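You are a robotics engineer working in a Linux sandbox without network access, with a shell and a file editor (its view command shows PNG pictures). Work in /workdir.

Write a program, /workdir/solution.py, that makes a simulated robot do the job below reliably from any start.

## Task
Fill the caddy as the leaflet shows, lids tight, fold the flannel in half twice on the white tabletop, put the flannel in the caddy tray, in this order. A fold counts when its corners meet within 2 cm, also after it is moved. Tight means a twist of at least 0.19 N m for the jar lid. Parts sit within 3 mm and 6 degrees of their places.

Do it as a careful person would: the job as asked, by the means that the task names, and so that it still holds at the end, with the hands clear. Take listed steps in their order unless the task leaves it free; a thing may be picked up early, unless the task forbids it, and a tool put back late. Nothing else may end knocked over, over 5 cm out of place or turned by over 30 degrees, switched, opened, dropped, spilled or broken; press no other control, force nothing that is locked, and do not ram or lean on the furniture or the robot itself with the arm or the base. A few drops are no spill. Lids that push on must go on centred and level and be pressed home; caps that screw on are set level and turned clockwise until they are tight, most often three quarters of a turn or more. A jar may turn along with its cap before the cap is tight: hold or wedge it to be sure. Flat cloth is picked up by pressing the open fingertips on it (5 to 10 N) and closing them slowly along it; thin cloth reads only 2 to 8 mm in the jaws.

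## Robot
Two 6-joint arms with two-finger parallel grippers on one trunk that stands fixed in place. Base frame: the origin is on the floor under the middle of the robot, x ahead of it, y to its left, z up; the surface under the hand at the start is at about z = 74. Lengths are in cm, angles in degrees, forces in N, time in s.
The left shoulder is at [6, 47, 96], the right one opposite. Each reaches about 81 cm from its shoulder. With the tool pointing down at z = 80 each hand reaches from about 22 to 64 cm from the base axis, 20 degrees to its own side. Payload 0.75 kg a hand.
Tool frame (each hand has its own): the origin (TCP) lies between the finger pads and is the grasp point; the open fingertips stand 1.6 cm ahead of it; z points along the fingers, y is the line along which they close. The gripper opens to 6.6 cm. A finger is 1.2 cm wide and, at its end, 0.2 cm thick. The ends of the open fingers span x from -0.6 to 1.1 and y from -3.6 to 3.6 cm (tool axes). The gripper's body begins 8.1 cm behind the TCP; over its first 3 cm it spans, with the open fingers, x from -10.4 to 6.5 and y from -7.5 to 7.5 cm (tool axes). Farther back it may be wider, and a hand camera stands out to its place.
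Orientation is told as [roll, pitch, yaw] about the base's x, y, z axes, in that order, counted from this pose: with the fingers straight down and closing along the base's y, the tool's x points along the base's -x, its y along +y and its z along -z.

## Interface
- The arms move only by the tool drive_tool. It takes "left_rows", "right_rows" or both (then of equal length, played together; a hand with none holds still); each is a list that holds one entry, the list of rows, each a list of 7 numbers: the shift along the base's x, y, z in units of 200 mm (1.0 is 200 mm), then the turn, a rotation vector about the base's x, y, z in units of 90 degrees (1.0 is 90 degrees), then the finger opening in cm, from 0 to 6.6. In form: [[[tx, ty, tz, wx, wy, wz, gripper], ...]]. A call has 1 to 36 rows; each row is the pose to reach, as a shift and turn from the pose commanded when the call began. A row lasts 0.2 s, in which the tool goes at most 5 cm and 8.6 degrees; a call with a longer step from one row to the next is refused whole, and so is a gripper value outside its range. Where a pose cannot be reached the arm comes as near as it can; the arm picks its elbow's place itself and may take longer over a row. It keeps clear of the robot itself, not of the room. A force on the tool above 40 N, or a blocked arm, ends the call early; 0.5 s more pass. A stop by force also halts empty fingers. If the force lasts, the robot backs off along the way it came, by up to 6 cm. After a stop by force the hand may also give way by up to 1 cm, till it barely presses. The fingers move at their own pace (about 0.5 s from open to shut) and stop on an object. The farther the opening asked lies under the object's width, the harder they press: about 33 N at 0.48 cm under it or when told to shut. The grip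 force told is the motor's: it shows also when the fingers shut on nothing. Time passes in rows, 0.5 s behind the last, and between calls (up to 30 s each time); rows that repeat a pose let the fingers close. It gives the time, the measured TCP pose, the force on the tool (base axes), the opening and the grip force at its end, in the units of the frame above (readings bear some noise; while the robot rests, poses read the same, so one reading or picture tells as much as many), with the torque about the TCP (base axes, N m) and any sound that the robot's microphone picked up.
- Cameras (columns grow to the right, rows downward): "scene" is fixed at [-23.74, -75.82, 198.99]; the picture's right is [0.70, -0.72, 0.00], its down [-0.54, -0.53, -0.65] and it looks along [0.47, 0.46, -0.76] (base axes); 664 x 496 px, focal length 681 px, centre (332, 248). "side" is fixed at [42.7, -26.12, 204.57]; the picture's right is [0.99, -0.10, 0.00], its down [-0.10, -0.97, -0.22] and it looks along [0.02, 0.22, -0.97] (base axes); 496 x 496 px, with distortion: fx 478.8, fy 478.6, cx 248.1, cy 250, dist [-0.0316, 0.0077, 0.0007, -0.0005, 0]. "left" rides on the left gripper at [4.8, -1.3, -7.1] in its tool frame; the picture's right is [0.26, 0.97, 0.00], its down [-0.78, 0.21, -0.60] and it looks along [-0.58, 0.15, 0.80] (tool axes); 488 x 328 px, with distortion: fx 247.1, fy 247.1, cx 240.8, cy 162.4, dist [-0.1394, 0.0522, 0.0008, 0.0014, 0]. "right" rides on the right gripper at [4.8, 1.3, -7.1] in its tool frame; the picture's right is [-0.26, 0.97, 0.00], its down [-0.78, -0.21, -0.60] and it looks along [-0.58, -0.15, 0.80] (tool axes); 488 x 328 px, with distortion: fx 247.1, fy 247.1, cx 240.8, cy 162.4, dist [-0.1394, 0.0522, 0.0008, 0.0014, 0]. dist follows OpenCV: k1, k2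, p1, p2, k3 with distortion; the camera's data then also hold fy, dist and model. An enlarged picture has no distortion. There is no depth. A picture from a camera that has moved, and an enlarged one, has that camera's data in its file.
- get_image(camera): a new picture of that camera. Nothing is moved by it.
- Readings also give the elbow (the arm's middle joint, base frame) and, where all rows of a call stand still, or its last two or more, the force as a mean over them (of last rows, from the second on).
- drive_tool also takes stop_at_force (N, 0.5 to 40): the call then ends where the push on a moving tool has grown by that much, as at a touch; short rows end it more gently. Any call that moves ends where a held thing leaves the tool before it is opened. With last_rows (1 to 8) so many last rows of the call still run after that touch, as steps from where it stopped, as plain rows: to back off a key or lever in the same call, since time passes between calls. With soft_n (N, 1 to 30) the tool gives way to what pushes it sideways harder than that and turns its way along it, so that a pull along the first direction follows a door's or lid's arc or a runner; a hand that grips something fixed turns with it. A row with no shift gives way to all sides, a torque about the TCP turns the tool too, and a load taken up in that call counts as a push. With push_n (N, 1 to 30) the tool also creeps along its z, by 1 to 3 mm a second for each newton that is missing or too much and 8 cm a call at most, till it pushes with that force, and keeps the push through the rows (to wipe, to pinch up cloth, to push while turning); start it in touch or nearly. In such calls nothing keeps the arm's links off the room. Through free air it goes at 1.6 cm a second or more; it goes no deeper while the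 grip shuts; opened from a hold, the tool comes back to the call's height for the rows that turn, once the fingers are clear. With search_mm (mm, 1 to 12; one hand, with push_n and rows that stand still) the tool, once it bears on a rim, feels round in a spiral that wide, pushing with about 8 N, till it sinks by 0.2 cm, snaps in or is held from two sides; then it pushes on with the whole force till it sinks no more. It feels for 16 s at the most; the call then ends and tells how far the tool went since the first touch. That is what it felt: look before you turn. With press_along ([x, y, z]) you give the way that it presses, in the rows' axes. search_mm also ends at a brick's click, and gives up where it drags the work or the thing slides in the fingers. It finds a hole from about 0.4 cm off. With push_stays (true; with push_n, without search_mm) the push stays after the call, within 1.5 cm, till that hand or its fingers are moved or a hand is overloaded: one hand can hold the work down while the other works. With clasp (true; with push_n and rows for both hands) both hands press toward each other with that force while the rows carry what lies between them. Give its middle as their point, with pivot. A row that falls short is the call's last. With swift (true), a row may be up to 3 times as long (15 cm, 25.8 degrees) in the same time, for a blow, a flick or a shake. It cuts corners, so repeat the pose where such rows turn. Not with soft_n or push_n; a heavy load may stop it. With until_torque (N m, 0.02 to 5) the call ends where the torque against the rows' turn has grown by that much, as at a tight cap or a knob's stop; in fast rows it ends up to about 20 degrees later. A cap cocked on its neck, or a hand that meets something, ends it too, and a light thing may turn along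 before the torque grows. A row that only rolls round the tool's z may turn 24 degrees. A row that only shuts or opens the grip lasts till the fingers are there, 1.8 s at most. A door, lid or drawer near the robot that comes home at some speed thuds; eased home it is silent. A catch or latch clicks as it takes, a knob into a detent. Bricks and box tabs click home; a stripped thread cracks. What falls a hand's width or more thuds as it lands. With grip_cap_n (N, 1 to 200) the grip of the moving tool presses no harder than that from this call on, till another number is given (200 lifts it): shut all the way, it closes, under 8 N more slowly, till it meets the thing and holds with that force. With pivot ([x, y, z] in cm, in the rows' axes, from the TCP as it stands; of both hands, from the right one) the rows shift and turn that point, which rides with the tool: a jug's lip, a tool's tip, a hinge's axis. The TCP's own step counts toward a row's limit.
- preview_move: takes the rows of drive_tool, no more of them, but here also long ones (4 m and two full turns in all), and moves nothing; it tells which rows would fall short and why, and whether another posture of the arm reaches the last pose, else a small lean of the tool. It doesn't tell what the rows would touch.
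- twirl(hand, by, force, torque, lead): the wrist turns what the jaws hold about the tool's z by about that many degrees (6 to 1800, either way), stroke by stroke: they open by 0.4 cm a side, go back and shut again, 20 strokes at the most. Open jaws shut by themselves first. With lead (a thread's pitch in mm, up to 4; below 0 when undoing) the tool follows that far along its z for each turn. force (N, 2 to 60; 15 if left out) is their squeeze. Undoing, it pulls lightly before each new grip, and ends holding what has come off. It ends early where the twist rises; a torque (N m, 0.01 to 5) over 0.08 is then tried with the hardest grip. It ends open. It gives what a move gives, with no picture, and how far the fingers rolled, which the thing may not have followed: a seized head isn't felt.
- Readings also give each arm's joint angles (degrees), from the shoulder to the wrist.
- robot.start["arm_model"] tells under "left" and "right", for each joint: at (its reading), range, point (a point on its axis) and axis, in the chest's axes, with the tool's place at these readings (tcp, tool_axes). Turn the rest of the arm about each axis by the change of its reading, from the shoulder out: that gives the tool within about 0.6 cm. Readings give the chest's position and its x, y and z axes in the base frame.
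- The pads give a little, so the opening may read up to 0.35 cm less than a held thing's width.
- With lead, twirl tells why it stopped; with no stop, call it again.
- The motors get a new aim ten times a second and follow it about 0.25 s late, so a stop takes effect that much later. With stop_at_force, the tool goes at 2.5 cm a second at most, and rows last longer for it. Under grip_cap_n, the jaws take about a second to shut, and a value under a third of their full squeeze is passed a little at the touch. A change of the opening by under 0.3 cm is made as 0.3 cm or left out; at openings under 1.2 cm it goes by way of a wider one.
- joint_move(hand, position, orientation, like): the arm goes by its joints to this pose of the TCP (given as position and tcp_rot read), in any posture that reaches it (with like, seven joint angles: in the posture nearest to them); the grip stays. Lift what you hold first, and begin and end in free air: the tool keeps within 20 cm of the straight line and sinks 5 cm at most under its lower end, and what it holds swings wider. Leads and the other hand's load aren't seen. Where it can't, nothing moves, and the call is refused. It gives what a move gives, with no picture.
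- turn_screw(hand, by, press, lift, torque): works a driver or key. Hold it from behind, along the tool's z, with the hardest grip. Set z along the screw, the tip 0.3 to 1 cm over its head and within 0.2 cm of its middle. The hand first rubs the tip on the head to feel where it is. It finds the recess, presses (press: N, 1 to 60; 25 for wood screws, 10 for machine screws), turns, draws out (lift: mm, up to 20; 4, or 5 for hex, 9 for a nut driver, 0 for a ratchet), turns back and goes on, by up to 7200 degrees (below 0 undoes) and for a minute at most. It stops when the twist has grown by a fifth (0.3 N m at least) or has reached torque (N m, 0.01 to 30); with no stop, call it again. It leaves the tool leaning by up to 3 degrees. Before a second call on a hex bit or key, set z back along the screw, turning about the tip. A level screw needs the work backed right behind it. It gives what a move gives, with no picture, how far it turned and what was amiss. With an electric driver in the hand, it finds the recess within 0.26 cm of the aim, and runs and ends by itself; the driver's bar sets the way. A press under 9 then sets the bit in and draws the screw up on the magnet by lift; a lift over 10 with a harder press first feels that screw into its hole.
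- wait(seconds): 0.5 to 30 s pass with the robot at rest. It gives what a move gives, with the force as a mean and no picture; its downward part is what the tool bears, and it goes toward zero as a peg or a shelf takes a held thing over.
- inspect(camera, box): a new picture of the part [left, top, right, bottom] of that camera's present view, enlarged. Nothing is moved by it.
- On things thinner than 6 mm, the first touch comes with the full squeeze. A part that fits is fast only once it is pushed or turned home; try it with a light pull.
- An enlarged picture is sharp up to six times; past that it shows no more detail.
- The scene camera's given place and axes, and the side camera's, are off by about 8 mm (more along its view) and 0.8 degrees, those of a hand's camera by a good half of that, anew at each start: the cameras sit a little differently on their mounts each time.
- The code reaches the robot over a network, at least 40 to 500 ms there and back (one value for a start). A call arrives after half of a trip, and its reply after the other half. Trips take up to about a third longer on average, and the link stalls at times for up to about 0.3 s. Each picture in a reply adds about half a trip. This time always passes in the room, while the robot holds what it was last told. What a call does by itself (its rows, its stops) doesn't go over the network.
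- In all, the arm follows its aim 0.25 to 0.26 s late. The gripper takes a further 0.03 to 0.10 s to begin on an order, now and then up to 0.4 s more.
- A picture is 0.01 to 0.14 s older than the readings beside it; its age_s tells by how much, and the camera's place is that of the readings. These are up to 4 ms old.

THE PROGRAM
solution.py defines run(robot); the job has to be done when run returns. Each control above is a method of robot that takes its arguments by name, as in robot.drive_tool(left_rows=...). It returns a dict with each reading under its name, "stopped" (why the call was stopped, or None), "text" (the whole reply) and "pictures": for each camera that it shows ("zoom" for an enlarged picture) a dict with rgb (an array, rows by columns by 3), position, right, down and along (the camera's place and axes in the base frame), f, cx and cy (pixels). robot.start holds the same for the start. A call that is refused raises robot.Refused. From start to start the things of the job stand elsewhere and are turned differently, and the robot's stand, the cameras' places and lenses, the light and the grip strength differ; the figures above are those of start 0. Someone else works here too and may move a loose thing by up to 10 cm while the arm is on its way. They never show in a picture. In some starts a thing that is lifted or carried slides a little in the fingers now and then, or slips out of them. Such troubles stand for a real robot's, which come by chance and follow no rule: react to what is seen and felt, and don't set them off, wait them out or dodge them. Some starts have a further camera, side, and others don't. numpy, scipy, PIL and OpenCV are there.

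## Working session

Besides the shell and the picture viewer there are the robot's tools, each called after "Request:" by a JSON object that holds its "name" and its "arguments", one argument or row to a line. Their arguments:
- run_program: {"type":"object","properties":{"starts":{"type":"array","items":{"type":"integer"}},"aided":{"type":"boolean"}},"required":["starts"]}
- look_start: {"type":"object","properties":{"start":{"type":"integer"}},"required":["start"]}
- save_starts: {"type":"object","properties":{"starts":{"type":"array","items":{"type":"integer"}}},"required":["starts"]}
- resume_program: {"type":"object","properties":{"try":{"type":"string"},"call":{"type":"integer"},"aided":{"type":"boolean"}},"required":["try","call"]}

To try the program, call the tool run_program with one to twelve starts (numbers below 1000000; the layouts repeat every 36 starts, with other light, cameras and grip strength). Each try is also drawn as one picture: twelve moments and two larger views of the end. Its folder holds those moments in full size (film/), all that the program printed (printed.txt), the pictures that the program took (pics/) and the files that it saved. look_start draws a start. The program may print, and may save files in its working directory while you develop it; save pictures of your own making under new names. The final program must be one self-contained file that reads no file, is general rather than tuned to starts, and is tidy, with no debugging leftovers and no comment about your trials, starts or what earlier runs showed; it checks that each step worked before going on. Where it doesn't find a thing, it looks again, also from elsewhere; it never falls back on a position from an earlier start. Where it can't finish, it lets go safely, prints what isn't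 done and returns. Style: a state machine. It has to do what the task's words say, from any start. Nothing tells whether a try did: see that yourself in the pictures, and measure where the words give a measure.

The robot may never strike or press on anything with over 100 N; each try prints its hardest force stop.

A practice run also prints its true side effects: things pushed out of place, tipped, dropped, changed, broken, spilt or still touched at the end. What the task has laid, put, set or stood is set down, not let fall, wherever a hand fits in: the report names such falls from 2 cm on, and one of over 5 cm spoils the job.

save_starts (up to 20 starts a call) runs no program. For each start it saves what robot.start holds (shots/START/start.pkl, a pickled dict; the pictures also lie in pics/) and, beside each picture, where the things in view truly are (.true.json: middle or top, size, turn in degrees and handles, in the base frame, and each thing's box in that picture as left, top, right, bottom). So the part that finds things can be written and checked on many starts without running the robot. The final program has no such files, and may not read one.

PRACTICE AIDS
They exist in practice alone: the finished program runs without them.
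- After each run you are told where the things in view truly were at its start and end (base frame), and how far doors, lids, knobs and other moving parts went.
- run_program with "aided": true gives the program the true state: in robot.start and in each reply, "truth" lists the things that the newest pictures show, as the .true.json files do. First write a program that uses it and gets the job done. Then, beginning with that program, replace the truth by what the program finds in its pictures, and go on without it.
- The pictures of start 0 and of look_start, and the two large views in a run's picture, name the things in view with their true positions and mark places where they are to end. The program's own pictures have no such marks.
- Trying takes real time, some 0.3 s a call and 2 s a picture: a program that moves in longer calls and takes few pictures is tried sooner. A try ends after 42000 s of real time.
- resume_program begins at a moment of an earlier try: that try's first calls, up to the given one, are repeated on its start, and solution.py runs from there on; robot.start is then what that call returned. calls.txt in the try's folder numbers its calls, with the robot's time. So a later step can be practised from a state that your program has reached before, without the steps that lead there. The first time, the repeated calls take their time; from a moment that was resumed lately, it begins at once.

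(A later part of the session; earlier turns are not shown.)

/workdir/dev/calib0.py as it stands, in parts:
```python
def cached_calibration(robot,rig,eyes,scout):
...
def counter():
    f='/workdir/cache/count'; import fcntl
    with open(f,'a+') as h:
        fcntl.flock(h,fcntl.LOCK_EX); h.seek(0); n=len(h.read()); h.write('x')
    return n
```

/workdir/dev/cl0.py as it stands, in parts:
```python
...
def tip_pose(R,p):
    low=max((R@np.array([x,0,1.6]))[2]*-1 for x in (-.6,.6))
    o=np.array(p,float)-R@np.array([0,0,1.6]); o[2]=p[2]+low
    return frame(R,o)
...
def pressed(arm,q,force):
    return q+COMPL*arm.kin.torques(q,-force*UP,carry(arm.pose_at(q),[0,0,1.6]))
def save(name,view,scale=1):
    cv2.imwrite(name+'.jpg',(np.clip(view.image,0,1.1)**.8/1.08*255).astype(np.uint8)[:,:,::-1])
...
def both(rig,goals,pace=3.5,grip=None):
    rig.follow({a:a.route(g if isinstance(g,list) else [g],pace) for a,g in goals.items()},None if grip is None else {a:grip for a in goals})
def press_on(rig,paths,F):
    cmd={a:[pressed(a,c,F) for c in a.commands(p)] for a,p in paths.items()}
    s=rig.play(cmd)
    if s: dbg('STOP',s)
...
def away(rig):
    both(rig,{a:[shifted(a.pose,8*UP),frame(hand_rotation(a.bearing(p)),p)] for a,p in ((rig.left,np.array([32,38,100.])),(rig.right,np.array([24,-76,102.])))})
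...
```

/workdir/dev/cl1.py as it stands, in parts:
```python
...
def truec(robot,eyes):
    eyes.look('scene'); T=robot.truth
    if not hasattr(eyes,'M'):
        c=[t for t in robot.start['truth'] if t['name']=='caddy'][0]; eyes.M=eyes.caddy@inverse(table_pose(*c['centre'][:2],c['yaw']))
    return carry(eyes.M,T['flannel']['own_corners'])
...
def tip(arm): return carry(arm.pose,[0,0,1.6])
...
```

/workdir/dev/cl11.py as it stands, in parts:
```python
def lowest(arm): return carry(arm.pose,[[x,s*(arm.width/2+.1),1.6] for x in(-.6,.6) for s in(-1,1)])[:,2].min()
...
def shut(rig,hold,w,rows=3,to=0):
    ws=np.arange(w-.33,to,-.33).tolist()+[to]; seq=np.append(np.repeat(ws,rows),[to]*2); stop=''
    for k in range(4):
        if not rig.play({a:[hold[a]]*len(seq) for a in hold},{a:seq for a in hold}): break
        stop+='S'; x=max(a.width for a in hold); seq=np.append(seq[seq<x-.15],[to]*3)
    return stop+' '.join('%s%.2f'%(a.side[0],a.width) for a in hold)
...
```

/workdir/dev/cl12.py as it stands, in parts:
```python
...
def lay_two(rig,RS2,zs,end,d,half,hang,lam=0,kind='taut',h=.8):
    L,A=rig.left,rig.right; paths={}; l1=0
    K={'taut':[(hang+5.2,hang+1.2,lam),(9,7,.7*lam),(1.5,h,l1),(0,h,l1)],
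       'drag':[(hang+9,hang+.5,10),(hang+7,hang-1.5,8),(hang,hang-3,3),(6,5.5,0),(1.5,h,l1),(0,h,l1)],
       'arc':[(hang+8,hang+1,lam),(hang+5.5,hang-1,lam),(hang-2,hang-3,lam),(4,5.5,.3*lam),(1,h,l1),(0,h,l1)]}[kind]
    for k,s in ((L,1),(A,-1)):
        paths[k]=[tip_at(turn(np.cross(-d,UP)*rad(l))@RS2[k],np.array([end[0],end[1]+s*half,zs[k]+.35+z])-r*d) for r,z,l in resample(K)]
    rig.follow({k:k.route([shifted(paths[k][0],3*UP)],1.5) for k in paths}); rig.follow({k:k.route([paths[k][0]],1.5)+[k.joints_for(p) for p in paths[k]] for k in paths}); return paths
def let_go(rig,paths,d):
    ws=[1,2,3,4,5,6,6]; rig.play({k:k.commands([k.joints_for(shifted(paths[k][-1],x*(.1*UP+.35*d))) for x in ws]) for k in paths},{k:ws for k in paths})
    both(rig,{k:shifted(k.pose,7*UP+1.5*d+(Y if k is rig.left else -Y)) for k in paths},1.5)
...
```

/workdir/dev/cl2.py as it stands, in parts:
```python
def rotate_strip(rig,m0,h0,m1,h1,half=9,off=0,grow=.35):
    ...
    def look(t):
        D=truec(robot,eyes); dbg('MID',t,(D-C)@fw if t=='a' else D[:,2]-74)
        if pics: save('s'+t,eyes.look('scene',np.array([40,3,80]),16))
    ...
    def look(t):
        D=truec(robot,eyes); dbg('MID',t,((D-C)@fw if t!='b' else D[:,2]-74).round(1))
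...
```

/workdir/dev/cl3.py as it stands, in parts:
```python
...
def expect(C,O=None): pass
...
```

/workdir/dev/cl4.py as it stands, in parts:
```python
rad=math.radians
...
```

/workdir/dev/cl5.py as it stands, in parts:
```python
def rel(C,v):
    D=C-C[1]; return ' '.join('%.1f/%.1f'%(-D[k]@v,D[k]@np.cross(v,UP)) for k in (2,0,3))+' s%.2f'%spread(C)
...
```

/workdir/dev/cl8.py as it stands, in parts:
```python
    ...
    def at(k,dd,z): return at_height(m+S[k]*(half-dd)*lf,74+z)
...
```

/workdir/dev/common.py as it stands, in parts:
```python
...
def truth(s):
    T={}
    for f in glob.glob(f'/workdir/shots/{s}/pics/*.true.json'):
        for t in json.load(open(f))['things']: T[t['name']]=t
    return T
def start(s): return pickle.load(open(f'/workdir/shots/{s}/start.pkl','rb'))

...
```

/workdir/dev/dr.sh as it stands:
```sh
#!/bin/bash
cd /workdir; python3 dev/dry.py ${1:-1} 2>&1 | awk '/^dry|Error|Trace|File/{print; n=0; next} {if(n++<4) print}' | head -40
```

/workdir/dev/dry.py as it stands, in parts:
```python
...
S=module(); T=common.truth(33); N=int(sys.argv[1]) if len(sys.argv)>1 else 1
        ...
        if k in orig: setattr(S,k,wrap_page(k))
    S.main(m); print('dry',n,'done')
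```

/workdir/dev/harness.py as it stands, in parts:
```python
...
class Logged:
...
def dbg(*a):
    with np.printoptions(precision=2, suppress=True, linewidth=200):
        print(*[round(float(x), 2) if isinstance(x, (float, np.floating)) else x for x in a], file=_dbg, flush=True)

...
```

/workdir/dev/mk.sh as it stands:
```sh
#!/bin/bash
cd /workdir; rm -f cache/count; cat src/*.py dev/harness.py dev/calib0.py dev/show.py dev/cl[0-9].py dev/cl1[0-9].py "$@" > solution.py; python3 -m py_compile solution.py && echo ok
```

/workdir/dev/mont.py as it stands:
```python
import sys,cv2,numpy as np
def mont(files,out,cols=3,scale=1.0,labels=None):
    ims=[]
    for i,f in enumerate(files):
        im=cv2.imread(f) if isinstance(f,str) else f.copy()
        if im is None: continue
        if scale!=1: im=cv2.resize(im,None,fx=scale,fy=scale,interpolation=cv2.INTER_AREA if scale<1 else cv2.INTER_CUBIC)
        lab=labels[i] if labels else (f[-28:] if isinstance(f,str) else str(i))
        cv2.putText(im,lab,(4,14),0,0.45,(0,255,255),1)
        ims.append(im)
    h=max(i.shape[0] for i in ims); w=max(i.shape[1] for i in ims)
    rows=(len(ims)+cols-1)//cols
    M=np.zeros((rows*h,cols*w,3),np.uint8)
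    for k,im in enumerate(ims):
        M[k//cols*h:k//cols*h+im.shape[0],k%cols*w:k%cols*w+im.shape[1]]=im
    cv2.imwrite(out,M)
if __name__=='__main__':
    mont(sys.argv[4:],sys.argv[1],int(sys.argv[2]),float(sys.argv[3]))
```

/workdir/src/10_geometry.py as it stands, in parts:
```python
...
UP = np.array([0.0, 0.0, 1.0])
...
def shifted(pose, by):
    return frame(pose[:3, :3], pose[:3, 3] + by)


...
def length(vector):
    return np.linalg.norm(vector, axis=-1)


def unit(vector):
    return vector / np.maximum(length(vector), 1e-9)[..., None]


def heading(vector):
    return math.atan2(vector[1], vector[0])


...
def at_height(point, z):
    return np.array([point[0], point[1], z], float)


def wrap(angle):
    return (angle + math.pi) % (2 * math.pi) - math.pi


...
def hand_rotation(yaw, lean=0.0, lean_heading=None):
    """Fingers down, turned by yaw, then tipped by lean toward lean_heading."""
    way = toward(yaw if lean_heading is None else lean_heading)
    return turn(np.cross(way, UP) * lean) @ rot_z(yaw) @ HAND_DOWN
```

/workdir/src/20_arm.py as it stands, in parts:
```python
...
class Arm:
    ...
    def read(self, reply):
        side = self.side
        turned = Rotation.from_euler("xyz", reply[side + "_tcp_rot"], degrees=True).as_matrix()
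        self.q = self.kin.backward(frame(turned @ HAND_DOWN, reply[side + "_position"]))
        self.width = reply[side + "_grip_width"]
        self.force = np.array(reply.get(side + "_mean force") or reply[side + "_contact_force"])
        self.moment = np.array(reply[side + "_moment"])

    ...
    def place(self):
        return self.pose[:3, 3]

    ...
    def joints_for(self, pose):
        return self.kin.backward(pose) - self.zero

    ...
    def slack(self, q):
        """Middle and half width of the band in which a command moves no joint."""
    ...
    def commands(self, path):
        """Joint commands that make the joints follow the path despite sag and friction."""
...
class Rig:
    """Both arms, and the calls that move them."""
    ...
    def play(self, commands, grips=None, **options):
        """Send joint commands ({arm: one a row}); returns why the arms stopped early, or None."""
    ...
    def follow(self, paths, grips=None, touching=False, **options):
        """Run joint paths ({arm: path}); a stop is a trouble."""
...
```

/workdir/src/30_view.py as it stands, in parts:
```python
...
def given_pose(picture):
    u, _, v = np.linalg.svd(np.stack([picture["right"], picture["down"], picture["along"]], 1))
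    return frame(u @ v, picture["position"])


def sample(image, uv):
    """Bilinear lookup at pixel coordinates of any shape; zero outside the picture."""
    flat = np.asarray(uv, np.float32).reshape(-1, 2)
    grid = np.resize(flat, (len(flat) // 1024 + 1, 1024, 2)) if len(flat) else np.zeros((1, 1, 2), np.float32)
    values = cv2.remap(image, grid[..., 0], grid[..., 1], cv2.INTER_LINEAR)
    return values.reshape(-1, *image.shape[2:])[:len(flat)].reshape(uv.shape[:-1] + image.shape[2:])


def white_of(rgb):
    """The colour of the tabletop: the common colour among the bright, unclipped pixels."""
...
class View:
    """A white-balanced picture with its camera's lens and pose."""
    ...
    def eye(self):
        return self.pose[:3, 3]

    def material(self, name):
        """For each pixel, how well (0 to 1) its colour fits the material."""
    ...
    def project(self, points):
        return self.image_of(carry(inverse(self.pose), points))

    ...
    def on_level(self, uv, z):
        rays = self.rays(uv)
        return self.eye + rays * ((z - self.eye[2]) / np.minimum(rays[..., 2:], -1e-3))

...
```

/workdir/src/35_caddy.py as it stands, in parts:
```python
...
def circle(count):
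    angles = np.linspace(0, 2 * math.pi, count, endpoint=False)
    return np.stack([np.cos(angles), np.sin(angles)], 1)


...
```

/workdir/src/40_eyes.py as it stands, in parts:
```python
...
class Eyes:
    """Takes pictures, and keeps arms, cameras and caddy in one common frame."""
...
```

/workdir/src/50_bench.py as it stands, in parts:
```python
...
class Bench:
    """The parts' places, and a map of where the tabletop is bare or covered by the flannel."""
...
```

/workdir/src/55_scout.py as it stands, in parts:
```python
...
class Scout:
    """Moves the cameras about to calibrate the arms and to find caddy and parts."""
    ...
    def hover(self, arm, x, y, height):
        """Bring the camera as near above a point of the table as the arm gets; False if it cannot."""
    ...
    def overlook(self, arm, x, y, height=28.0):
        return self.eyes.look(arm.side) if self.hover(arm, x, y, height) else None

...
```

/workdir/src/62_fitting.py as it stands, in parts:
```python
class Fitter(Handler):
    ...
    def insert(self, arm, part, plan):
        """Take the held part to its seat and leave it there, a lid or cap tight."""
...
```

```bash
cd /workdir && sed -n 60,125p src/40_eyes.py; cat src/55_scout.py; cat dev/harness.py dev/calib0.py
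```

```text
        return [int(v) for v in (*(middle - half), *(middle + half))]

    def note(self, arm, view, fit):
        """Keep what a hand's picture of the caddy tells about the arm."""
        noise = np.linalg.inv(fit.information + 1e-2 * np.eye(6)) + np.diag([0.02] * 3 + [0.04] * 3) ** 2
        self.sightings.append(Sighting(arm.side, arm.q.copy(), inverse(view.pose) @ fit.pose,
                                       np.linalg.cholesky(np.linalg.inv(noise)).T))

    def residuals(self, values):
        result = []
        for seen in self.sightings:
            arm = self.arms[seen.camera]
            errors = values[:12] if arm is self.rig.left else values[12:24]
            camera = arm.kin.forward(seen.q + np.radians(errors[:6])) @ arm.given_mount @ nudge(errors[6:])
            off = inverse(camera @ seen.relative) @ table_pose(*values[24:])
            result.append(seen.weight @ np.append(off[:3, 3], np.degrees(cv2.Rodrigues(off[:3, :3])[0])))
        return np.array(result)

    def adjust(self):
        """Fit joint zeros, camera mounts and the caddy's stand to all sightings; returns the worst misfit."""
        first = np.concatenate([self.errors, table_values(self.caddy)])
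        middle = np.where(np.arange(len(first)) < 24, 0.0, first)
        spread = np.concatenate([self.ARM_SPREAD, self.ARM_SPREAD, [3.0, 3.0, 6.0]])

        def cost(values):
            off = self.residuals(values)
            off = off / (1 + (length(off)[:, None] / 4) ** 2) ** 0.25
            return np.append(off, (values - middle) / spread)

        values = least_squares(cost, first, x_scale=spread, max_nfev=12).x
        self.errors, self.caddy = values[:24], table_pose(*values[24:])
        for arm, errors in zip(self.rig.arms, self.errors.reshape(2, 12)):
            arm.zero, arm.mount = np.radians(errors[:6]), arm.given_mount @ nudge(errors[6:])
        return length(self.residuals(values)).max()


def aim_camera(arm, rotation, target, distance, ahead=0.25):
    """The hand's pose at which its camera sees the target ahead of the fingertips."""
    sight = rotation @ arm.mount[:3, :3] @ unit(np.array([0.0, -ahead, 1.0]))
    return frame(rotation, target - distance * sight - rotation @ arm.mount[:3, 3])


def calibration_poses(arm, caddy, count):
    """Poses that show the caddy to the hand's camera and differ as much as can be."""
    target, poses = carry(caddy, [0.0, -3.0, 2.0]), []
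    outward = arm.bearing(target)
    near = arm.side == "right"
    for yaw in np.radians(np.arange(-100, 101, 20)) + outward:
        for lean in np.radians([0, 15, 30] if near else [0, 15, 30, 45]):
            for way in np.radians([-120, -60, 0, 60, 120] if lean else [0]) + outward:
                for distance in (22, 28, 36) if near else (30, 40, 50, 60):
                    pose = aim_camera(arm, hand_rotation(yaw, lean, way), target, distance)
                    x, y, z = pose[:3, 3] - TABLE_Z * UP
                    q = arm.joints_for(pose)
                    if (arm.reaches(pose, 40) and 15 < z < 32 and 20 < x < 44 + 0.3 * z and abs(q[3]) < 0.8
                            and abs(q[5]) < 2.2 and pose[2, 0] > -0.2):
                        poses.append((q * [0.5, 1, 1, 2, 2, 1], pose))
    joints = np.array([q for q, _ in poses])
    chosen = [int(length(joints - joints.mean(0)).argmin())]
    while len(chosen) < count:
        chosen.append(int(length(joints[:, None] - joints[chosen]).min(1).argmax()))
    return [poses[k][1] for k in chosen[:1] + sorted(chosen[1:], key=lambda k: joints[k, 5])]
# ---------------------------------------------------------------- looking for things

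class Scout:
    """Moves the cameras about to calibrate the arms and to find caddy and parts."""

    TRAVEL_Z = TABLE_Z + 14.5

    def __init__(self, rig, eyes, bench):
        self.rig, self.eyes, self.bench = rig, eyes, bench

    def travel(self, arm, goal, level=TRAVEL_Z, grip=None, pace=4.0):
        """Go to a pose, passing over the things with the TCP no lower than that level."""
        ends = [shifted(pose, max(level - pose[2, 3], 0) * UP) for pose in (arm.pose, goal)]
        goals = ends[:1] * bool(arm.place[2] < level - 0.5) + ends[1:] + [goal] * bool(goal[2, 3] < level)
        self.rig.move(arm, *goals, pace=pace, grip=grip)

    def park(self, arm):
        """Take a hand out of the other one's way."""
        place = np.array([30.0, 42.0, 102.0] if arm is self.rig.left else [28.0, -50.0, 102.0])
        if length(arm.place - place) > 3 and arm.place[1] * np.sign(place[1]) < 32:
            self.travel(arm, frame(hand_rotation(arm.bearing(place)), place), pace=4.5)

    def hover(self, arm, x, y, height):
        """Bring the camera as near above a point of the table as the arm gets; False if it cannot."""
        yaw = math.radians(-15 if arm is self.rig.left else 15)
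        target = np.array([x, y, TABLE_Z])
        for lean in np.radians([0, 10, 20, 30, 40]):
            pose = aim_camera(arm, hand_rotation(yaw, lean, arm.bearing(target)), target, height + 8.0, 0.36)
            if arm.reaches(pose, 36) and self.bench.room_gap(pose) > 0:
                if abs(y) < 25 or y * arm.kin.shoulder[1] < 0:
                    self.park(self.rig.other(arm))
                self.travel(arm, pose, pace=4.5)
                return True
        return False

    def overlook(self, arm, x, y, height=28.0):
        return self.eyes.look(arm.side) if self.hover(arm, x, y, height) else None

    def update(self, view, best):
        """Enter the parts that the picture shows better than best ({part: merit}) tells."""
        for part in PARTS:
            fit = None if part in self.bench.seated else self.bench.detect(view, part)
            if fit and merit(fit) > best.get(part, 0):
                best[part] = merit(fit)
                self.bench.put(part, fit.pose[:3, 3])

    def survey(self, wanted=PARTS):
        """Look over the table until the wanted parts are found, and chart it anew."""
        left, right = self.rig.arms
        self.bench.sharpness[:] = 0
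        best = {}
        lookouts = [(right, 27, -5), (right, 42, -5), (left, 27, 18), (left, 30, 42), (left, 41, 36), (left, 53, 33),
                    (left, 50, 50), (left, 36, 54), (left, 24, 34), (left, 48, 18), (left, 60, 42), (right, 28, -25),
                    (right, 54, -15)]
        for count, (arm, x, y) in enumerate(lookouts):
            if count >= 6 and all(part in best for part in wanted):
                break
            view = self.overlook(arm, x, y)
            if view:
                self.bench.chart(view)
                self.update(view, best)
                dbg('survey', arm.side, x, y, {p.name: round(m, 1) for p, m in best.items()})  #dbg
        missing = [part.name for part in wanted if part not in best]
        if missing:
            raise Trouble("not found: " + ", ".join(missing))

    def locate(self, arm, part):
        """Look from above where the part was last seen; failing that, everywhere."""
        best = {}
        view = self.overlook(arm, *self.bench.loose[part][:2], 20.0) if part in self.bench.loose else None
        if view:
            self.update(view, best)
        if part not in best:
            self.survey([part])

    def caddy_view(self, view, doubt):
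        """The fit of the caddy near its last known stand, or None."""
        self.bench.hide_parts(view)
        fit = sight_caddy(view, self.eyes.caddy, doubt)
        dbg('caddy_view', doubt, fit.support, fit.count, fit.values, fit.spread)  #dbg
        tilt = angle_between(fit.pose[:3, 2], UP)
        return fit if fit.support > 0.6 and fit.count > 35 and tilt < 3 + doubt else None

    def find_caddy(self, look=None):
        """Search for the caddy anywhere on the right hand's side of the table."""
        arm, last = self.rig.right, self.eyes.caddy
        near = [] if last is None else [tuple(last[:2, 3])]
        for x, y in near + [(42, -28), (50, -22), (36, -36), (52, -36), (34, -18)]:
            if not self.hover(arm, x, y, 32.0):
                continue
            view = look() if look else self.eyes.look(arm.side)
            score, self.eyes.caddy = search_caddy(view)
            fit = self.caddy_view(view, 4.0)
            dbg('find_caddy', x, y, score, table_values(self.eyes.caddy))  #dbg
            if fit and fit.count > 90:
                self.eyes.caddy = table_pose(*table_values(fit.pose))
                return
            self.eyes.caddy = last
        raise Trouble("the caddy is not in sight")

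    def calibrate(self):
        """Show the caddy to each hand's camera from many sides, and fit the arms to the pictures."""
        self.eyes.sightings = []
        self.find_caddy()
        for arm in (self.rig.right, self.rig.left):
            self.park(self.rig.other(arm))
            seen, misfit = 0, 0.0
            for pose in calibration_poses(arm, self.eyes.caddy, 8):
                self.rig.move(arm, pose, pace=4.5)
                view = self.eyes.look(arm.side, carry(self.eyes.caddy, 2 * UP), 26.0 if seen < 2 else 21.0)
                fit = sight_caddy(view, self.eyes.caddy, 9.0 if seen < 2 else 5.0)
                if fit.support > 0.6 and fit.count > 60:
                    self.eyes.note(arm, view, fit)
                    seen, misfit = seen + 1, self.eyes.adjust()
                dbg('calib', arm.side, arm.place, fit.support, fit.count, misfit, table_values(self.eyes.caddy))  #dbg
            if seen < 6 or misfit > 6:
                raise Trouble("the pictures of the caddy do not agree")
# ---- development harness (never part of the final program) ----
import pickle as _pk, time as _tm, os as _os
class Logged:
    def __init__(self, robot):
        self._r = robot; self.start = robot.start; self.Refused = robot.Refused
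        self.n = 0; self.truth = {}
        self._f = open('log.pkl', 'wb')
        self._put('start', {}, robot.start)
    def _put(self, name, kw, r):
        d = {k: v for k, v in r.items() if k != 'pictures'}
        d['pictures'] = {c: {k: v for k, v in p.items() if k != 'rgb'} for c, p in r.get('pictures', {}).items()}
        for t in r.get('truth') or []: self.truth[t['name']] = t
        _pk.dump((self.n, name, kw, d), self._f); self._f.flush()
    def __getattr__(self, name):
        fn = getattr(self._r, name)
        def call(**kw):
            self.n += 1
            try: r = fn(**kw)
            except self.Refused as e:
                self._put(name, kw, {'refused': str(e)}); raise
            self._put(name, kw, r)
            return r
        return call
_dbg = open('debug.txt', 'w')
def dbg(*a):
    with np.printoptions(precision=2, suppress=True, linewidth=200):
        print(*[round(float(x), 2) if isinstance(x, (float, np.floating)) else x for x in a], file=_dbg, flush=True)

def run(robot):
    import traceback
    try: main(robot)
    except Exception: dbg('CRASH',traceback.format_exc()[-700:])
def cached_calibration(robot,rig,eyes,scout):
    key='/workdir/cache/c2_'+'_'.join(str(v) for v in robot.start['left_position']+robot.start['right_position'])
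    if _os.path.exists(key):
        eyes.errors,eyes.caddy=_pk.load(open(key,'rb'))
        for arm,errors in zip(rig.arms,eyes.errors.reshape(2,12)): arm.zero,arm.mount=np.radians(errors[:6]),arm.given_mount@nudge(errors[6:])
    else:
        for k in range(3):
            try: scout.calibrate(); break
            except Trouble as e: dbg('TROUBLE',e)
        _pk.dump((eyes.errors,eyes.caddy),open(key,'wb'))
def counter():
    f='/workdir/cache/count'; import fcntl
    with open(f,'a+') as h:
        fcntl.flock(h,fcntl.LOCK_EX); h.seek(0); n=len(h.read()); h.write('x')
    return n
```

```bash
cd /workdir && cat dev/common.py dev/lib.py; python3 - <<'E'
import sys; sys.path.insert(0,'dev'); import common, numpy as np
for n in range(36):
    T=common.truth(n); f=T.get('flannel')
    if not f: print(n,'none'); continue
    C=np.array(f['own_corners']); s=np.linalg.norm((C-np.roll(C,-1,0))[:,:2],axis=1)
    c=T.get('caddy',{})
    print(n,C.mean(0)[:2].round(1),round(np.degrees(np.arctan2(*(C[3]-C[0]+C[2]-C[1])[1::-1]))),s.round(1),(C[:,2]-74).round(1),f.get('lies_open'),'caddy',np.round(c.get('centre',[0,0])[:2]),c.get('yaw'),'tbl',np.round(T['white tabletop']['centre'][:2]) if 'white tabletop' in T else '')
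E
```

```text
import json,glob,pickle,numpy as np,cv2
def truth(s):
    T={}
    for f in glob.glob(f'/workdir/shots/{s}/pics/*.true.json'):
        for t in json.load(open(f))['things']: T[t['name']]=t
    return T
def start(s): return pickle.load(open(f'/workdir/shots/{s}/start.pkl','rb'))

import os
def load(run):
    """returns dir, list of (n,name,kw,reply); each picture dict has 'file'"""
    d=sorted(glob.glob(f'/workdir/runs/{run}'))[0] if not str(run).startswith('/') else run
    L=[]
    with open(d+'/log.pkl','rb') as f:
        while True:
            try: L.append(pickle.load(f))
            except (EOFError,pickle.UnpicklingError): break
    files=sorted(glob.glob(d+'/pics/*.png'),key=lambda f:int(os.path.basename(f).split('_')[0]))
    by={}
    for f in files: by.setdefault(os.path.basename(f)[:-4].split('_')[1],[]).append(f)
    for e in L:
        for c,p in e[3].get('pictures',{}).items():
            if by.get(c): p['file']=by[c].pop(0)
    return d,L
def picture(e,cam=None):
    r=e[3]; cam=cam or list(r['pictures'])[0]
    p=dict(r['pictures'][cam]); p['rgb']=cv2.imread(p['file'])[:,:,::-1].copy()
    return p
def truths(L):
    T={}
    for e in L:
        for t in e[3].get('truth') or []: T[t['name']]=t
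    return T
import sys,glob; sys.path.insert(0,'/workdir/dev')
for _f in sorted(glob.glob('/workdir/src/*.py')): exec(compile(open(_f).read(),_f,'exec'))
from common import *
from mont import mont
np.set_printoptions(precision=2,suppress=True,linewidth=200)Traceback (most recent call last):
  File "<stdin>", line 7, in <module>
KeyError: 'centre'
```

```bash
cd /workdir && python3 - <<'E'
import sys; sys.path.insert(0,'dev'); import common, numpy as np
for n in range(36):
    T=common.truth(n); f=T.get('flannel')
    if not f: print(n,'none'); continue
    C=np.array(f['own_corners']); s=np.linalg.norm((C-np.roll(C,-1,0))[:,:2],axis=1)
    c=T.get('caddy',{})
    print(n,C.mean(0)[:2].round(1),round(np.degrees(np.arctan2(*(C[3]-C[0]+C[2]-C[1])[1::-1]))),s.round(1),(C[:,2]-74).round(1),f.get('lies_open'),'caddy',np.round(c.get('centre',[0,0])[:2]),c.get('yaw'),np.round(T['white tabletop']['top'][:2]) if 'top' in T.get('white tabletop',{}) else '')
E
```

```text
0 [48.2  4.5] 6 [28.6 29.7 28.6 29.9] [0.1 0.3 0.1 0.1] 0.96 caddy [ 44. -29.] -68.0 [56.  8.]
1 [48.2  4.5] 6 [28.6 29.7 28.6 29.9] [0.1 0.3 0.1 0.1] 0.96 caddy [ 44. -30.] -100.0 [56.  8.]
2 [45.9  6.5] 5 [28.7 29.6 28.6 29.9] [0.4 0.2 0.1 0.1] 0.97 caddy [ 49. -27.] -7.0 [56.  8.]
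3 [50.   5.4] 2 [28.5 29.6 28.7 29.7] [0.1 0.3 0.1 0.1] 0.97 caddy [ 42. -29.] -23.0 [56.  8.]
4 [48.2  4.5] 6 [28.6 29.7 28.6 29.9] [0.1 0.3 0.1 0.1] 0.96 caddy [ 45. -30.] -108.0 [56.  8.]
5 [43.2  9.5] 6 [28.6 29.7 28.6 29.9] [0.1 0.3 0.1 0.1] 0.96 caddy [ 43. -23.] -103.0 [51. 12.]
6 [49.7  6.1] 4 [28.6 29.7 28.7 29.8] [0.1 0.3 0.1 0.1] 0.97 caddy [ 42. -29.] -158.0 [56.  8.]
7 [49.9  5.5] 3 [28.5 29.6 28.6 29.7] [0.1 0.3 0.1 0.1] 0.96 caddy [ 45. -29.] -8.0 [56.  8.]
8 [48.2  4.5] 6 [28.6 29.7 28.6 29.9] [0.1 0.3 0.1 0.1] 0.96 caddy [ 41. -26.] -78.0 [56.  8.]
9 [48.2  4.5] 6 [28.6 29.7 28.6 29.9] [0.1 0.3 0.1 0.1] 0.96 caddy [ 43. -30.] 68.0 [56.  8.]
10 [48.2  4.5] 6 [28.6 29.7 28.6 29.9] [0.1 0.3 0.1 0.1] 0.96 caddy [ 39. -30.] -14.0 [56.  8.]
11 [48.2  4.5] 6 [28.6 29.7 28.6 29.9] [0.1 0.3 0.1 0.1] 0.96 caddy [ 45. -30.] -87.0 [56.  8.]
12 [48.2  4.5] 6 [28.6 29.7 28.6 29.9] [0.1 0.3 0.1 0.1] 0.96 caddy [ 37. -28.] 7.0 [56.  8.]
13 [50.4  4.7] 4 [28.8 28.8 28.8 29.8] [0.1 0.3 1.6 0.1] 0.96 caddy [ 46. -26.] 95.0 [56.  8.]
14 [42.  11.6] 5 [28.4 29.6 28.6 29.8] [0.1 0.3 0.1 0.1] 0.97 caddy [ 40. -24.] 174.0 [51. 12.]
15 [48.2  4.5] 6 [28.6 29.7 28.6 29.9] [0.1 0.3 0.1 0.1] 0.96 caddy [ 41. -27.] 94.0 [56.  8.]
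16 [48.2  4.5] 6 [28.6 29.7 28.6 29.9] [0.1 0.3 0.1 0.1] 0.96 caddy [ 51. -32.] -94.0 [56.  8.]
17 [50.8  4. ] 7 [28.5 29.8 28.7 29.7] [0.1 0.3 0.4 0.1] 0.97 caddy [ 46. -31.] -77.0 [56.  8.]
18 [50.   4.4] 6 [28.7 29.2 28.7 29.7] [0.1 0.3 1.  0.1] 0.97 caddy [ 44. -30.] -67.0 [56.  8.]
19 [47.4  6.7] 9 [28.6 29.7 28.7 29.8] [0.1 0.3 0.1 0.1] 0.97 caddy [ 43. -27.] 72.0 [56.  8.]
20 [44.4  8.5] 3 [28.6 29.7 28.7 29.8] [0.1 0.3 0.1 0.1] 0.97 caddy [ 38. -33.] -70.0 [51.  8.]
21 [48.2  4.5] 6 [28.6 29.7 28.6 29.9] [0.1 0.3 0.1 0.1] 0.96 caddy [ 40. -30.] 15.0 [56.  8.]
22 [45.4  9.7] 7 [28.6 29.6 28.7 29.7] [0.1 0.3 0.1 0.1] 0.97 caddy [ 40. -27.] 110.0 [51. 12.]
23 [48.2  4.5] 6 [28.6 29.7 28.6 29.9] [0.1 0.3 0.1 0.1] 0.96 caddy [ 40. -25.] -88.0 [56.  8.]
24 [43.2  9.5] 6 [28.6 29.7 28.6 29.9] [0.1 0.3 0.1 0.1] 0.96 caddy [ 41. -18.] -94.0 [51. 12.]
25 [43.2  4.5] 6 [28.6 29.7 28.6 29.9] [0.1 0.3 0.1 0.1] 0.96 caddy [ 42. -32.] -66.0 [51.  8.]
26 [50.5  3.6] 4 [28.5 29.7 28.7 29.8] [0.1 0.3 0.1 0.1] 0.97 caddy [ 47. -30.] -90.0 [56.  8.]
27 [43.2  4.5] 6 [28.6 29.7 28.6 29.9] [0.1 0.3 0.1 0.1] 0.96 caddy [ 35. -31.] 180.0 [51.  8.]
28 [46.7  4.6] 7 [28.6 29.7 28.6 29.8] [0.1 0.3 0.1 0.1] 0.97 caddy [ 46. -28.] -111.0 [56.  8.]
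29 [48.2  4.5] 6 [28.6 29.7 28.6 29.9] [0.1 0.3 0.1 0.1] 0.96 caddy [ 39. -26.] -85.0 [56.  8.]
30 [48.2  4.5] 6 [28.6 29.7 28.6 29.9] [0.1 0.3 0.1 0.1] 0.96 caddy [ 48. -29.] -111.0 [56.  8.]
31 [48.2  4.5] 6 [28.6 29.7 28.6 29.9] [0.1 0.3 0.1 0.1] 0.96 caddy [ 42. -26.] 78.0 [56.  8.]
32 [48.2  4.5] 6 [28.6 29.7 28.6 29.9] [0.1 0.3 0.1 0.1] 0.96 caddy [ 39. -28.] 10.0 [56.  8.]
33 [47.   6.3] 5 [28.5 29.6 28.6 29.8] [0.1 0.3 0.1 0.1] 0.97 caddy [ 47. -31.] 70.0 [56.  8.]
34 [47.3  6.4] 5 [28.6 29.7 28.7 29.7] [0.1 0.3 0.1 0.1] 0.97 caddy [ 38. -30.] 176.0 [56.  8.]
35 [48.2  4.5] 6 [28.6 29.7 28.6 29.9] [0.1 0.3 0.1 0.1] 0.96 caddy [ 44. -25.] -101.0 [56.  8.]
```

```bash
cd /workdir && cat > src/70_outline.py <<'E'
# ---------------------------------------------------------------- the flannel's outline

def cloth_border(view, z):
    """Points on the flannel's border, as far as the picture shows it, taken to lie at height z."""
    mask = ((view.material("purple") > 0.5) & (view.clear > 0)).astype(np.uint8)
    mask = cv2.morphologyEx(mask, cv2.MORPH_OPEN, np.ones((3, 3), np.uint8))
    contours = cv2.findContours(mask, cv2.RETR_EXTERNAL, cv2.CHAIN_APPROX_NONE)[0]
    contours = [c[:, 0].astype(float) for c in contours if cv2.contourArea(c) > 0.002 * mask.size]
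    if not contours:
        return np.zeros((0, 3))
    uv = np.vstack(contours)
    normals = np.vstack([unit(np.roll(c, -4, axis=0) - np.roll(c, 4, axis=0))[:, ::-1] * [-1, 1] for c in contours])
    offsets = np.arange(-5.0, 5.1, 0.5)
    line = uv[:, None] + offsets[:, None] * normals[:, None]
    tint = sample(view.image[..., 2] - view.image[..., 1], line)
    inside, outside = tint[:, :3].mean(1), tint[:, -3:].mean(1)
    share = np.clip((tint - outside[:, None]) / np.maximum(inside - outside, 1e-3)[:, None], 0, 1)
    uv = uv + (0.5 * share.sum(1) - 5.25)[:, None] * normals
    good = (sample(view.clear, line).min(1) > 0.99) & (inside - outside > 0.05)
    points = view.on_level(uv[good], z)
    return points[length(points - view.eye) < 2.6 * (view.eye[2] - z)]


def box_around(points, forward):
    """The smallest rectangle around the points: near left, near right, far right and far left corner."""
    box = cv2.boxPoints(cv2.minAreaRect(points[:, :2].astype(np.float32))).astype(float)
    box = np.column_stack([box, np.full(4, points[0, 2])])
    turns = [wrap(heading(corner - box.mean(0)) - heading(forward)) for corner in box]
    box = box[np.argsort(turns)]
    return min((np.roll(box, k, axis=0) for k in range(4)), key=lambda c: -unit(c[2] + c[3] - c[0] - c[1]) @ forward)


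def fit_sides(corners, points, reaches=(2.0, 0.8, 0.4)):
    """Move each side of a quadrilateral onto the points near it.

    Returns the new corners and, for each side, the share of its length that is seen in place.
    """
    for reach in reaches:
        lines, seen = [], []
        for a, b in zip(corners, np.roll(corners, -1, axis=0)):
            out = np.cross(unit(b - a), UP)
            part, off = (points - a) @ (b - a) / length(b - a) ** 2, (points - a) @ out
            near = (np.abs(part - 0.5) < 0.47) & (np.abs(off) < reach)
            terms, ends = np.column_stack([1 - part, part])[near], np.zeros(2)
            for _ in range(4):
                weighted = terms.T / (1 + ((off[near] - terms @ ends) / (reach / 3)) ** 2)
                ends = np.linalg.solve(weighted @ terms + [[0.21, -0.2], [-0.2, 0.21]], weighted @ off[near])
            lines.append(np.cross([*(a + ends[0] * out)[:2], 1.0], [*(b + ends[1] * out)[:2], 1.0]))
            seen.append(len(set((part[near] * 16).astype(int))) / 16)
        meets = np.cross(np.roll(lines, 1, axis=0), lines)
        corners = np.column_stack([meets[:, :2] / meets[:, 2:], corners[:, 2]])
    return corners, np.array(seen)
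E
cat > dev/cl13.py <<'E'
def survey_cloth(rig,eyes,scout,at,forward=X,z=74.1,arm=None):
    arm=arm or rig.right; v=scout.overlook(arm,at[0],at[1],30.0); P=cloth_border(v,z); C,seen=fit_sides(box_around(P,forward),P); return C,seen,v
def draw(name,v,C,P=None):
    im=(np.clip(v.image,0,1.1)**.8/1.08*255).astype(np.uint8)[:,:,::-1].copy()
    if P is not None:
        for u in v.project(P): cv2.circle(im,tuple(np.round(u).astype(int).tolist()),0,(0,255,0))
    for u in v.project(C): cv2.circle(im,tuple(np.clip(np.round(u),-999,999).astype(int).tolist()),4,(0,0,255))
    cv2.imwrite(name+'.jpg',im)
def land(rig,spec,w,F,z=74.1,pull=None):
    """spec arm->(R,point). gentle landing, then bear with F; pull: arm->shift made while bearing"""
    P={a:tip_pose(R,at_height(g,z)) for a,(R,g) in spec.items()}
    both(rig,{a:shifted(P[a],2.5*UP) for a in P},grip=w); both(rig,{a:shifted(P[a],.9*UP) for a in P},pace=1.0)
    for k in range(3):
        if max(length((a.place-P[a][:3,3])[:2]) for a in P)>.07: rig.follow({a:a.line(shifted(P[a],(.8-.1*k)*UP),1.0,least=3) for a in P})
    pre={a:(a.place-P[a][:3,3]).round(2) for a in P}
    paths={a:a.line(P[a],.3,least=3) for a in P}; cs={a:a.commands(paths[a]) for a in P}
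    rig.play({a:cs[a]+[pressed(a,cs[a][-1],f) for f in (2,4,5)] for a in P})
    g={a:at_height(spec[a][1],lowest(a)) for a in P}; hold={}; cmds={}
    mid={a:(a.place-P[a][:3,3]).round(2) for a in P}
    for a in P:
        q=a.joints_for(tip_pose(spec[a][0],g[a])); middle,half=a.slack(q); base=middle+half*np.sign(paths[a][-1]-paths[a][0])
        if pull: g[a]=g[a]+pull[a]
        q1=a.joints_for(tip_pose(spec[a][0],g[a])); cmds[a]=[pressed(a,q+(q1-q)*u+base,f) for u,f in ((.5,5),(1,5),(1,(5+F)/2),(1,F))]; hold[a]=cmds[a][-1]
    rig.play(cmds); dbg('LAND',*[np.concatenate([pre[a][:2],mid[a],(tip(a)-g[a])[:2]]).round(2) for a in P]); return hold,g
def centre_by_eye(rig,eyes,arm,C,across,z,name=None):
    """C: estimate. returns corners refit in this arm's picture"""
    v=eyes.look(arm.side); P=cloth_border(v,z); D,seen=fit_sides(C,P)
    if name: draw(name,v,D,P)
    return D,seen
def spot(C,side,inset):
    """point of the midline between near and far edge, inset from the left (side=1) or right (-1) edge"""
    l,r=(C[0]+C[3])/2,(C[1]+C[2])/2; u=unit(l-r); return l-inset*u if side>0 else r+inset*u
def drag2(robot,rig,eyes,C,x=27,y=1.0,W=30.3):
    L,Rr=rig.left,rig.right; lean=math.radians(10); RS={L:hand_rotation(-math.pi/2,lean),Rr:hand_rotation(math.pi/2,lean)}
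    along=unit(at_height(C[0]-C[1],0)); inward=np.cross(along,UP)
    a={L:C[0]+3*inward-2.5*along,Rr:C[1]+3*inward+2.5*along}; b={L:np.array([x+3,y+W/2-2.5,0]),Rr:np.array([x+3,y+2.5-W/2,0])}
    both(rig,{k:[shifted(k.pose,max(0,88-k.place[2])*UP),tip_pose(RS[k],a[k]+12*UP)] for k in a},grip=2.0)
    hold,a=land(rig,{k:(RS[k],a[k]) for k in a},2.0,5); b={k:at_height(b[k],a[k][2]) for k in a}
    press_on(rig,{k:[k.joints_for(tip_pose(RS[k],p)) for p in np.linspace(a[k],b[k],14)] for k in a},5)
    both(rig,{k:tip_pose(RS[k],b[k]+3*UP) for k in a},1.5); return np.array([[x,y+14.85,74.1],[x,y-14.85,74.1],[x+29.7,y-14.85,74.1],[x+29.7,y+14.85,74.1]])
def lay_one(rig,RS2,zs,end,d,half,hang,kind,h=.8): return lay_two(rig,RS2,zs,end,d,half,hang,0,kind,h)
def first_fold2(robot,rig,eyes,scout,w=4.0,F=7,rows=2,xend=30,sd=2.5,pull=.3):
    L,A=rig.left,rig.right; C,seen,v=survey_cloth(rig,eyes,scout,(46,5)); dbg('SEE0',(C-truec(robot,eyes))[:,:2].ravel().round(2),seen); draw('s0',v,C)
    C=drag2(robot,rig,eyes,C); lean=rad(14); both(rig,{k:shifted(k.pose,6*UP) for k in rig.arms}); along=Y
    RS={L:hand_rotation(heading(-along),lean),A:hand_rotation(heading(along),lean)}
    both(rig,{k:[tip_pose(RS[k],spot(C,s,sd)+13*UP)] for k,s in ((L,1),(A,-1))},grip=w); T=truec(robot,eyes); e={}
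    for k,s in ((L,1),(A,-1)):
        D,seen=centre_by_eye(rig,eyes,k,C,X,74.1,'s'+k.side[0]); e[k]=spot(D,s,sd); dbg('SEE1',k.side,(e[k]-spot(T,s,sd))[:2].round(2),seen,length(D-np.roll(D,-1,0)).round(1),length(T-np.roll(T,-1,0)).round(1))
    along=unit(at_height(e[L]-e[A],0)); RS={L:hand_rotation(heading(-along),lean),A:hand_rotation(heading(along),lean)}; fw=np.cross(along,UP)
    hold,a=land(rig,{k:(RS[k],e[k]) for k in e},w,F,pull={L:pull*along,A:-pull*along}); log=[shut(rig,hold,w,rows)]; log.append(((truec(robot,eyes)-T)@fw)[[2,1,0,3]].round(1)); save('f1',eyes.look('right',tip(A)+.5*UP,4))
    hang=14.85-w/2+.3; both(rig,{k:tip_pose(RS[k],a[k]+(hang+3.5)*UP) for k in e},1.5); D=truec(robot,eyes); log.append((D-tip(A))[[2,1,0,3],2].round(1))
    paths=lay_one(rig,{L:hand_rotation(-math.pi/2,lean),A:hand_rotation(math.pi/2,lean)},{k:a[k][2] for k in a},(xend,1),-X,length(a[L]-a[A])/2,hang,'taut'); let_go(rig,paths,-X)
    expect([[xend+13.5,1+s*14.8,74] for s in (1,-1,-1,1)]); C=truec(robot,eyes); dbg('GAP1',*log,np.array([C[3]-C[0],C[2]-C[1]])[:,:2].round(1).tolist()); along=unit(at_height(C[3]+C[0]-C[2]-C[1],0))
    rotate_strip(rig,C.mean(0)-7*np.cross(along,UP),heading(along),np.array([39.5,1.5,74]),0,9,0); return np.array([[39.5+a*14.85,1.5+b*7.5,74.2] for a,b in ((-1,1),(-1,-1),(1,-1),(1,1))])
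def second_fold3(robot,rig,eyes,C,lays,w=6.6,F=11,rows=3,sl=3.0,sr=2.5,lean=22,xend=30,pull=.25):
    L,A=rig.left,rig.right; lf=Y; RS={L:hand_rotation(heading(lf),rad(lean),heading(-lf)),A:hand_rotation(heading(-lf),rad(lean),heading(lf))}
    both(rig,{k:tip_pose(RS[k],spot(C,s,d)+13*UP+s*2*lf) for k,s,d in ((L,1,sl),(A,-1,sr))},grip=w); T=truec(robot,eyes); e={}; fT=unit(at_height(T[3]+T[0]-T[2]-T[1],0))
    for k,s,d in ((L,1,sl),(A,-1,sr)):
        D,seen=centre_by_eye(rig,eyes,k,C,X,74.2,'t'+k.side[0]); e[k]=spot(D,s,d); dbg('SEE2',k.side,round((e[k]-T.mean(0))@fT,2),round((e[k]-T.mean(0))@np.cross(UP,fT),2),seen,length(D-np.roll(D,-1,0)).round(1),'hd',np.degrees([heading(D[2]+D[3]-D[0]-D[1]),heading(fT)]).round(1))
    fw=unit(D[2]+D[3]-D[0]-D[1]); lf=np.cross(UP,fw); RS={L:hand_rotation(heading(lf),rad(lean),heading(-lf)),A:hand_rotation(heading(-lf),rad(lean),heading(lf))}
    hold,a=land(rig,{k:(RS[k],e[k]) for k in e},w,F,73.9,pull={L:pull*lf,A:-pull*lf}); log=[shut(rig,hold,w,rows)]; log.append(((truec(robot,eyes)-T)@fw)[[2,1,0,3]].round(1)); save('t1',eyes.look('right',tip(A)+.5*UP,5))
    hang=14.85-w/2+.3; RS2={k:hand_rotation(s*math.pi/2,rad(lean),-s*math.pi/2) for k,s in ((L,1),(A,-1))}
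    for i,kw in enumerate(lays):
        both(rig,{k:tip_pose(RS[k],a[k]+(hang+3.5)*UP) for k in e},1.5); D=truec(robot,eyes); log.append('\n  hang z%s y%s'%((D-D[1])[[2,0,3],2].round(1),(D-D[1])[[2,0,3],1].round(1)))
        paths=lay_two(rig,RS2,{k:a[k][2] for k in a},(xend,1.5),-X,length(a[L]-a[A])/2,hang,**kw); log.append('%s '%list(kw.values())+rel(truec(robot,eyes),-X))
    let_go(rig,paths,-X); away(rig)
    c=np.array([xend+12,-6,74]); expect([c]*4,[c,c-14.8*X,c+14.8*(Y-X),c+14.8*Y]); G=truec(robot,eyes); save('t4',eyes.look('scene',c+7*(Y-X),12)); dbg('FOLD2',*log,'END',rel(G,-X)); return G
E
cat > dev/exp45.py <<'E'
LS=[dict(lam=0,kind='drag'),dict(lam=25,kind='arc')]
def main(robot):
    robot=Logged(robot); n=counter(); rig=Rig(robot); eyes=Eyes(rig); bench=Bench(eyes); scout=Scout(rig,eyes,bench); cached_calibration(robot,rig,eyes,scout); dbg('VAR',n)
    C=first_fold2(robot,rig,eyes,scout); G=second_fold3(robot,rig,eyes,C,LS[n%2:]+LS[:n%2])
E
python3 - <<'E'
import sys; sys.path.insert(0,'/workdir/dev')
from lib import *
# offline check of the outline on a saved start picture
for n in (33,5,20):
    s=start(n); T=truth(n)
    for cam in ('right','left'):
        p=s['pictures'][cam]; v=View(p,given_pose(p),white_of(p['rgb']))
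        P=cloth_border(v,74.1)
        if len(P)<50: print(n,cam,'few'); continue
        C,seen=fit_sides(box_around(P,np.array([1.,0,0])),P); print(n,cam,len(P),(C-T['flannel']['own_corners'])[:,:2].ravel(),seen)
E
```

```text
33 right 695 [ 2.11 -2.27  2.13 -0.36  3.78 -0.51  2.33 -0.74] [0.69 1.   0.44 0.62]
33 left 557 [2.41 0.35 2.38 1.26 0.54 0.86 0.82 0.51] [0.   0.56 0.62 1.  ]
5 right 458 [ 20.12  -3.24   4.13   0.84  -9.56 -11.55   7.31 -16.76] [0.12 0.   0.12 0.  ]
5 left 434 [11.59  1.74 11.78  4.    0.55  2.49  0.87  1.03] [0.   0.88 0.56 1.  ]
20 right 464 [ 18.82  -1.7    3.91   2.08  -8.02  -9.69   7.26 -14.53] [0.12 0.06 0.19 0.  ]
20 left 550 [ 0.12  0.26  0.28  0.82 -0.43  1.24  0.09  0.4 ] [0.44 0.56 0.88 1.  ]
```

```bash
cd /workdir && python3 - <<'E'
s=open('dev/dry.py').read()
s=s.replace("    S.main(m)","""    S.draw=lambda *a:None; S.centre_by_eye=lambda rig,eyes,arm,C,*a:(C,np.ones(4))
    def sc(rig,eyes,scout,at,*a,**k): scout.hover(rig.right,at[0],at[1],30.); return st['C'].copy(),np.ones(4),None
    S.survey_cloth=sc
    S.main(m)""")
open('dev/dry.py','w').write(s)
E
dev/mk.sh dev/exp45.py && dev/dr.sh 2
```

```text
ok
dry 0 done
dry 1 done
```

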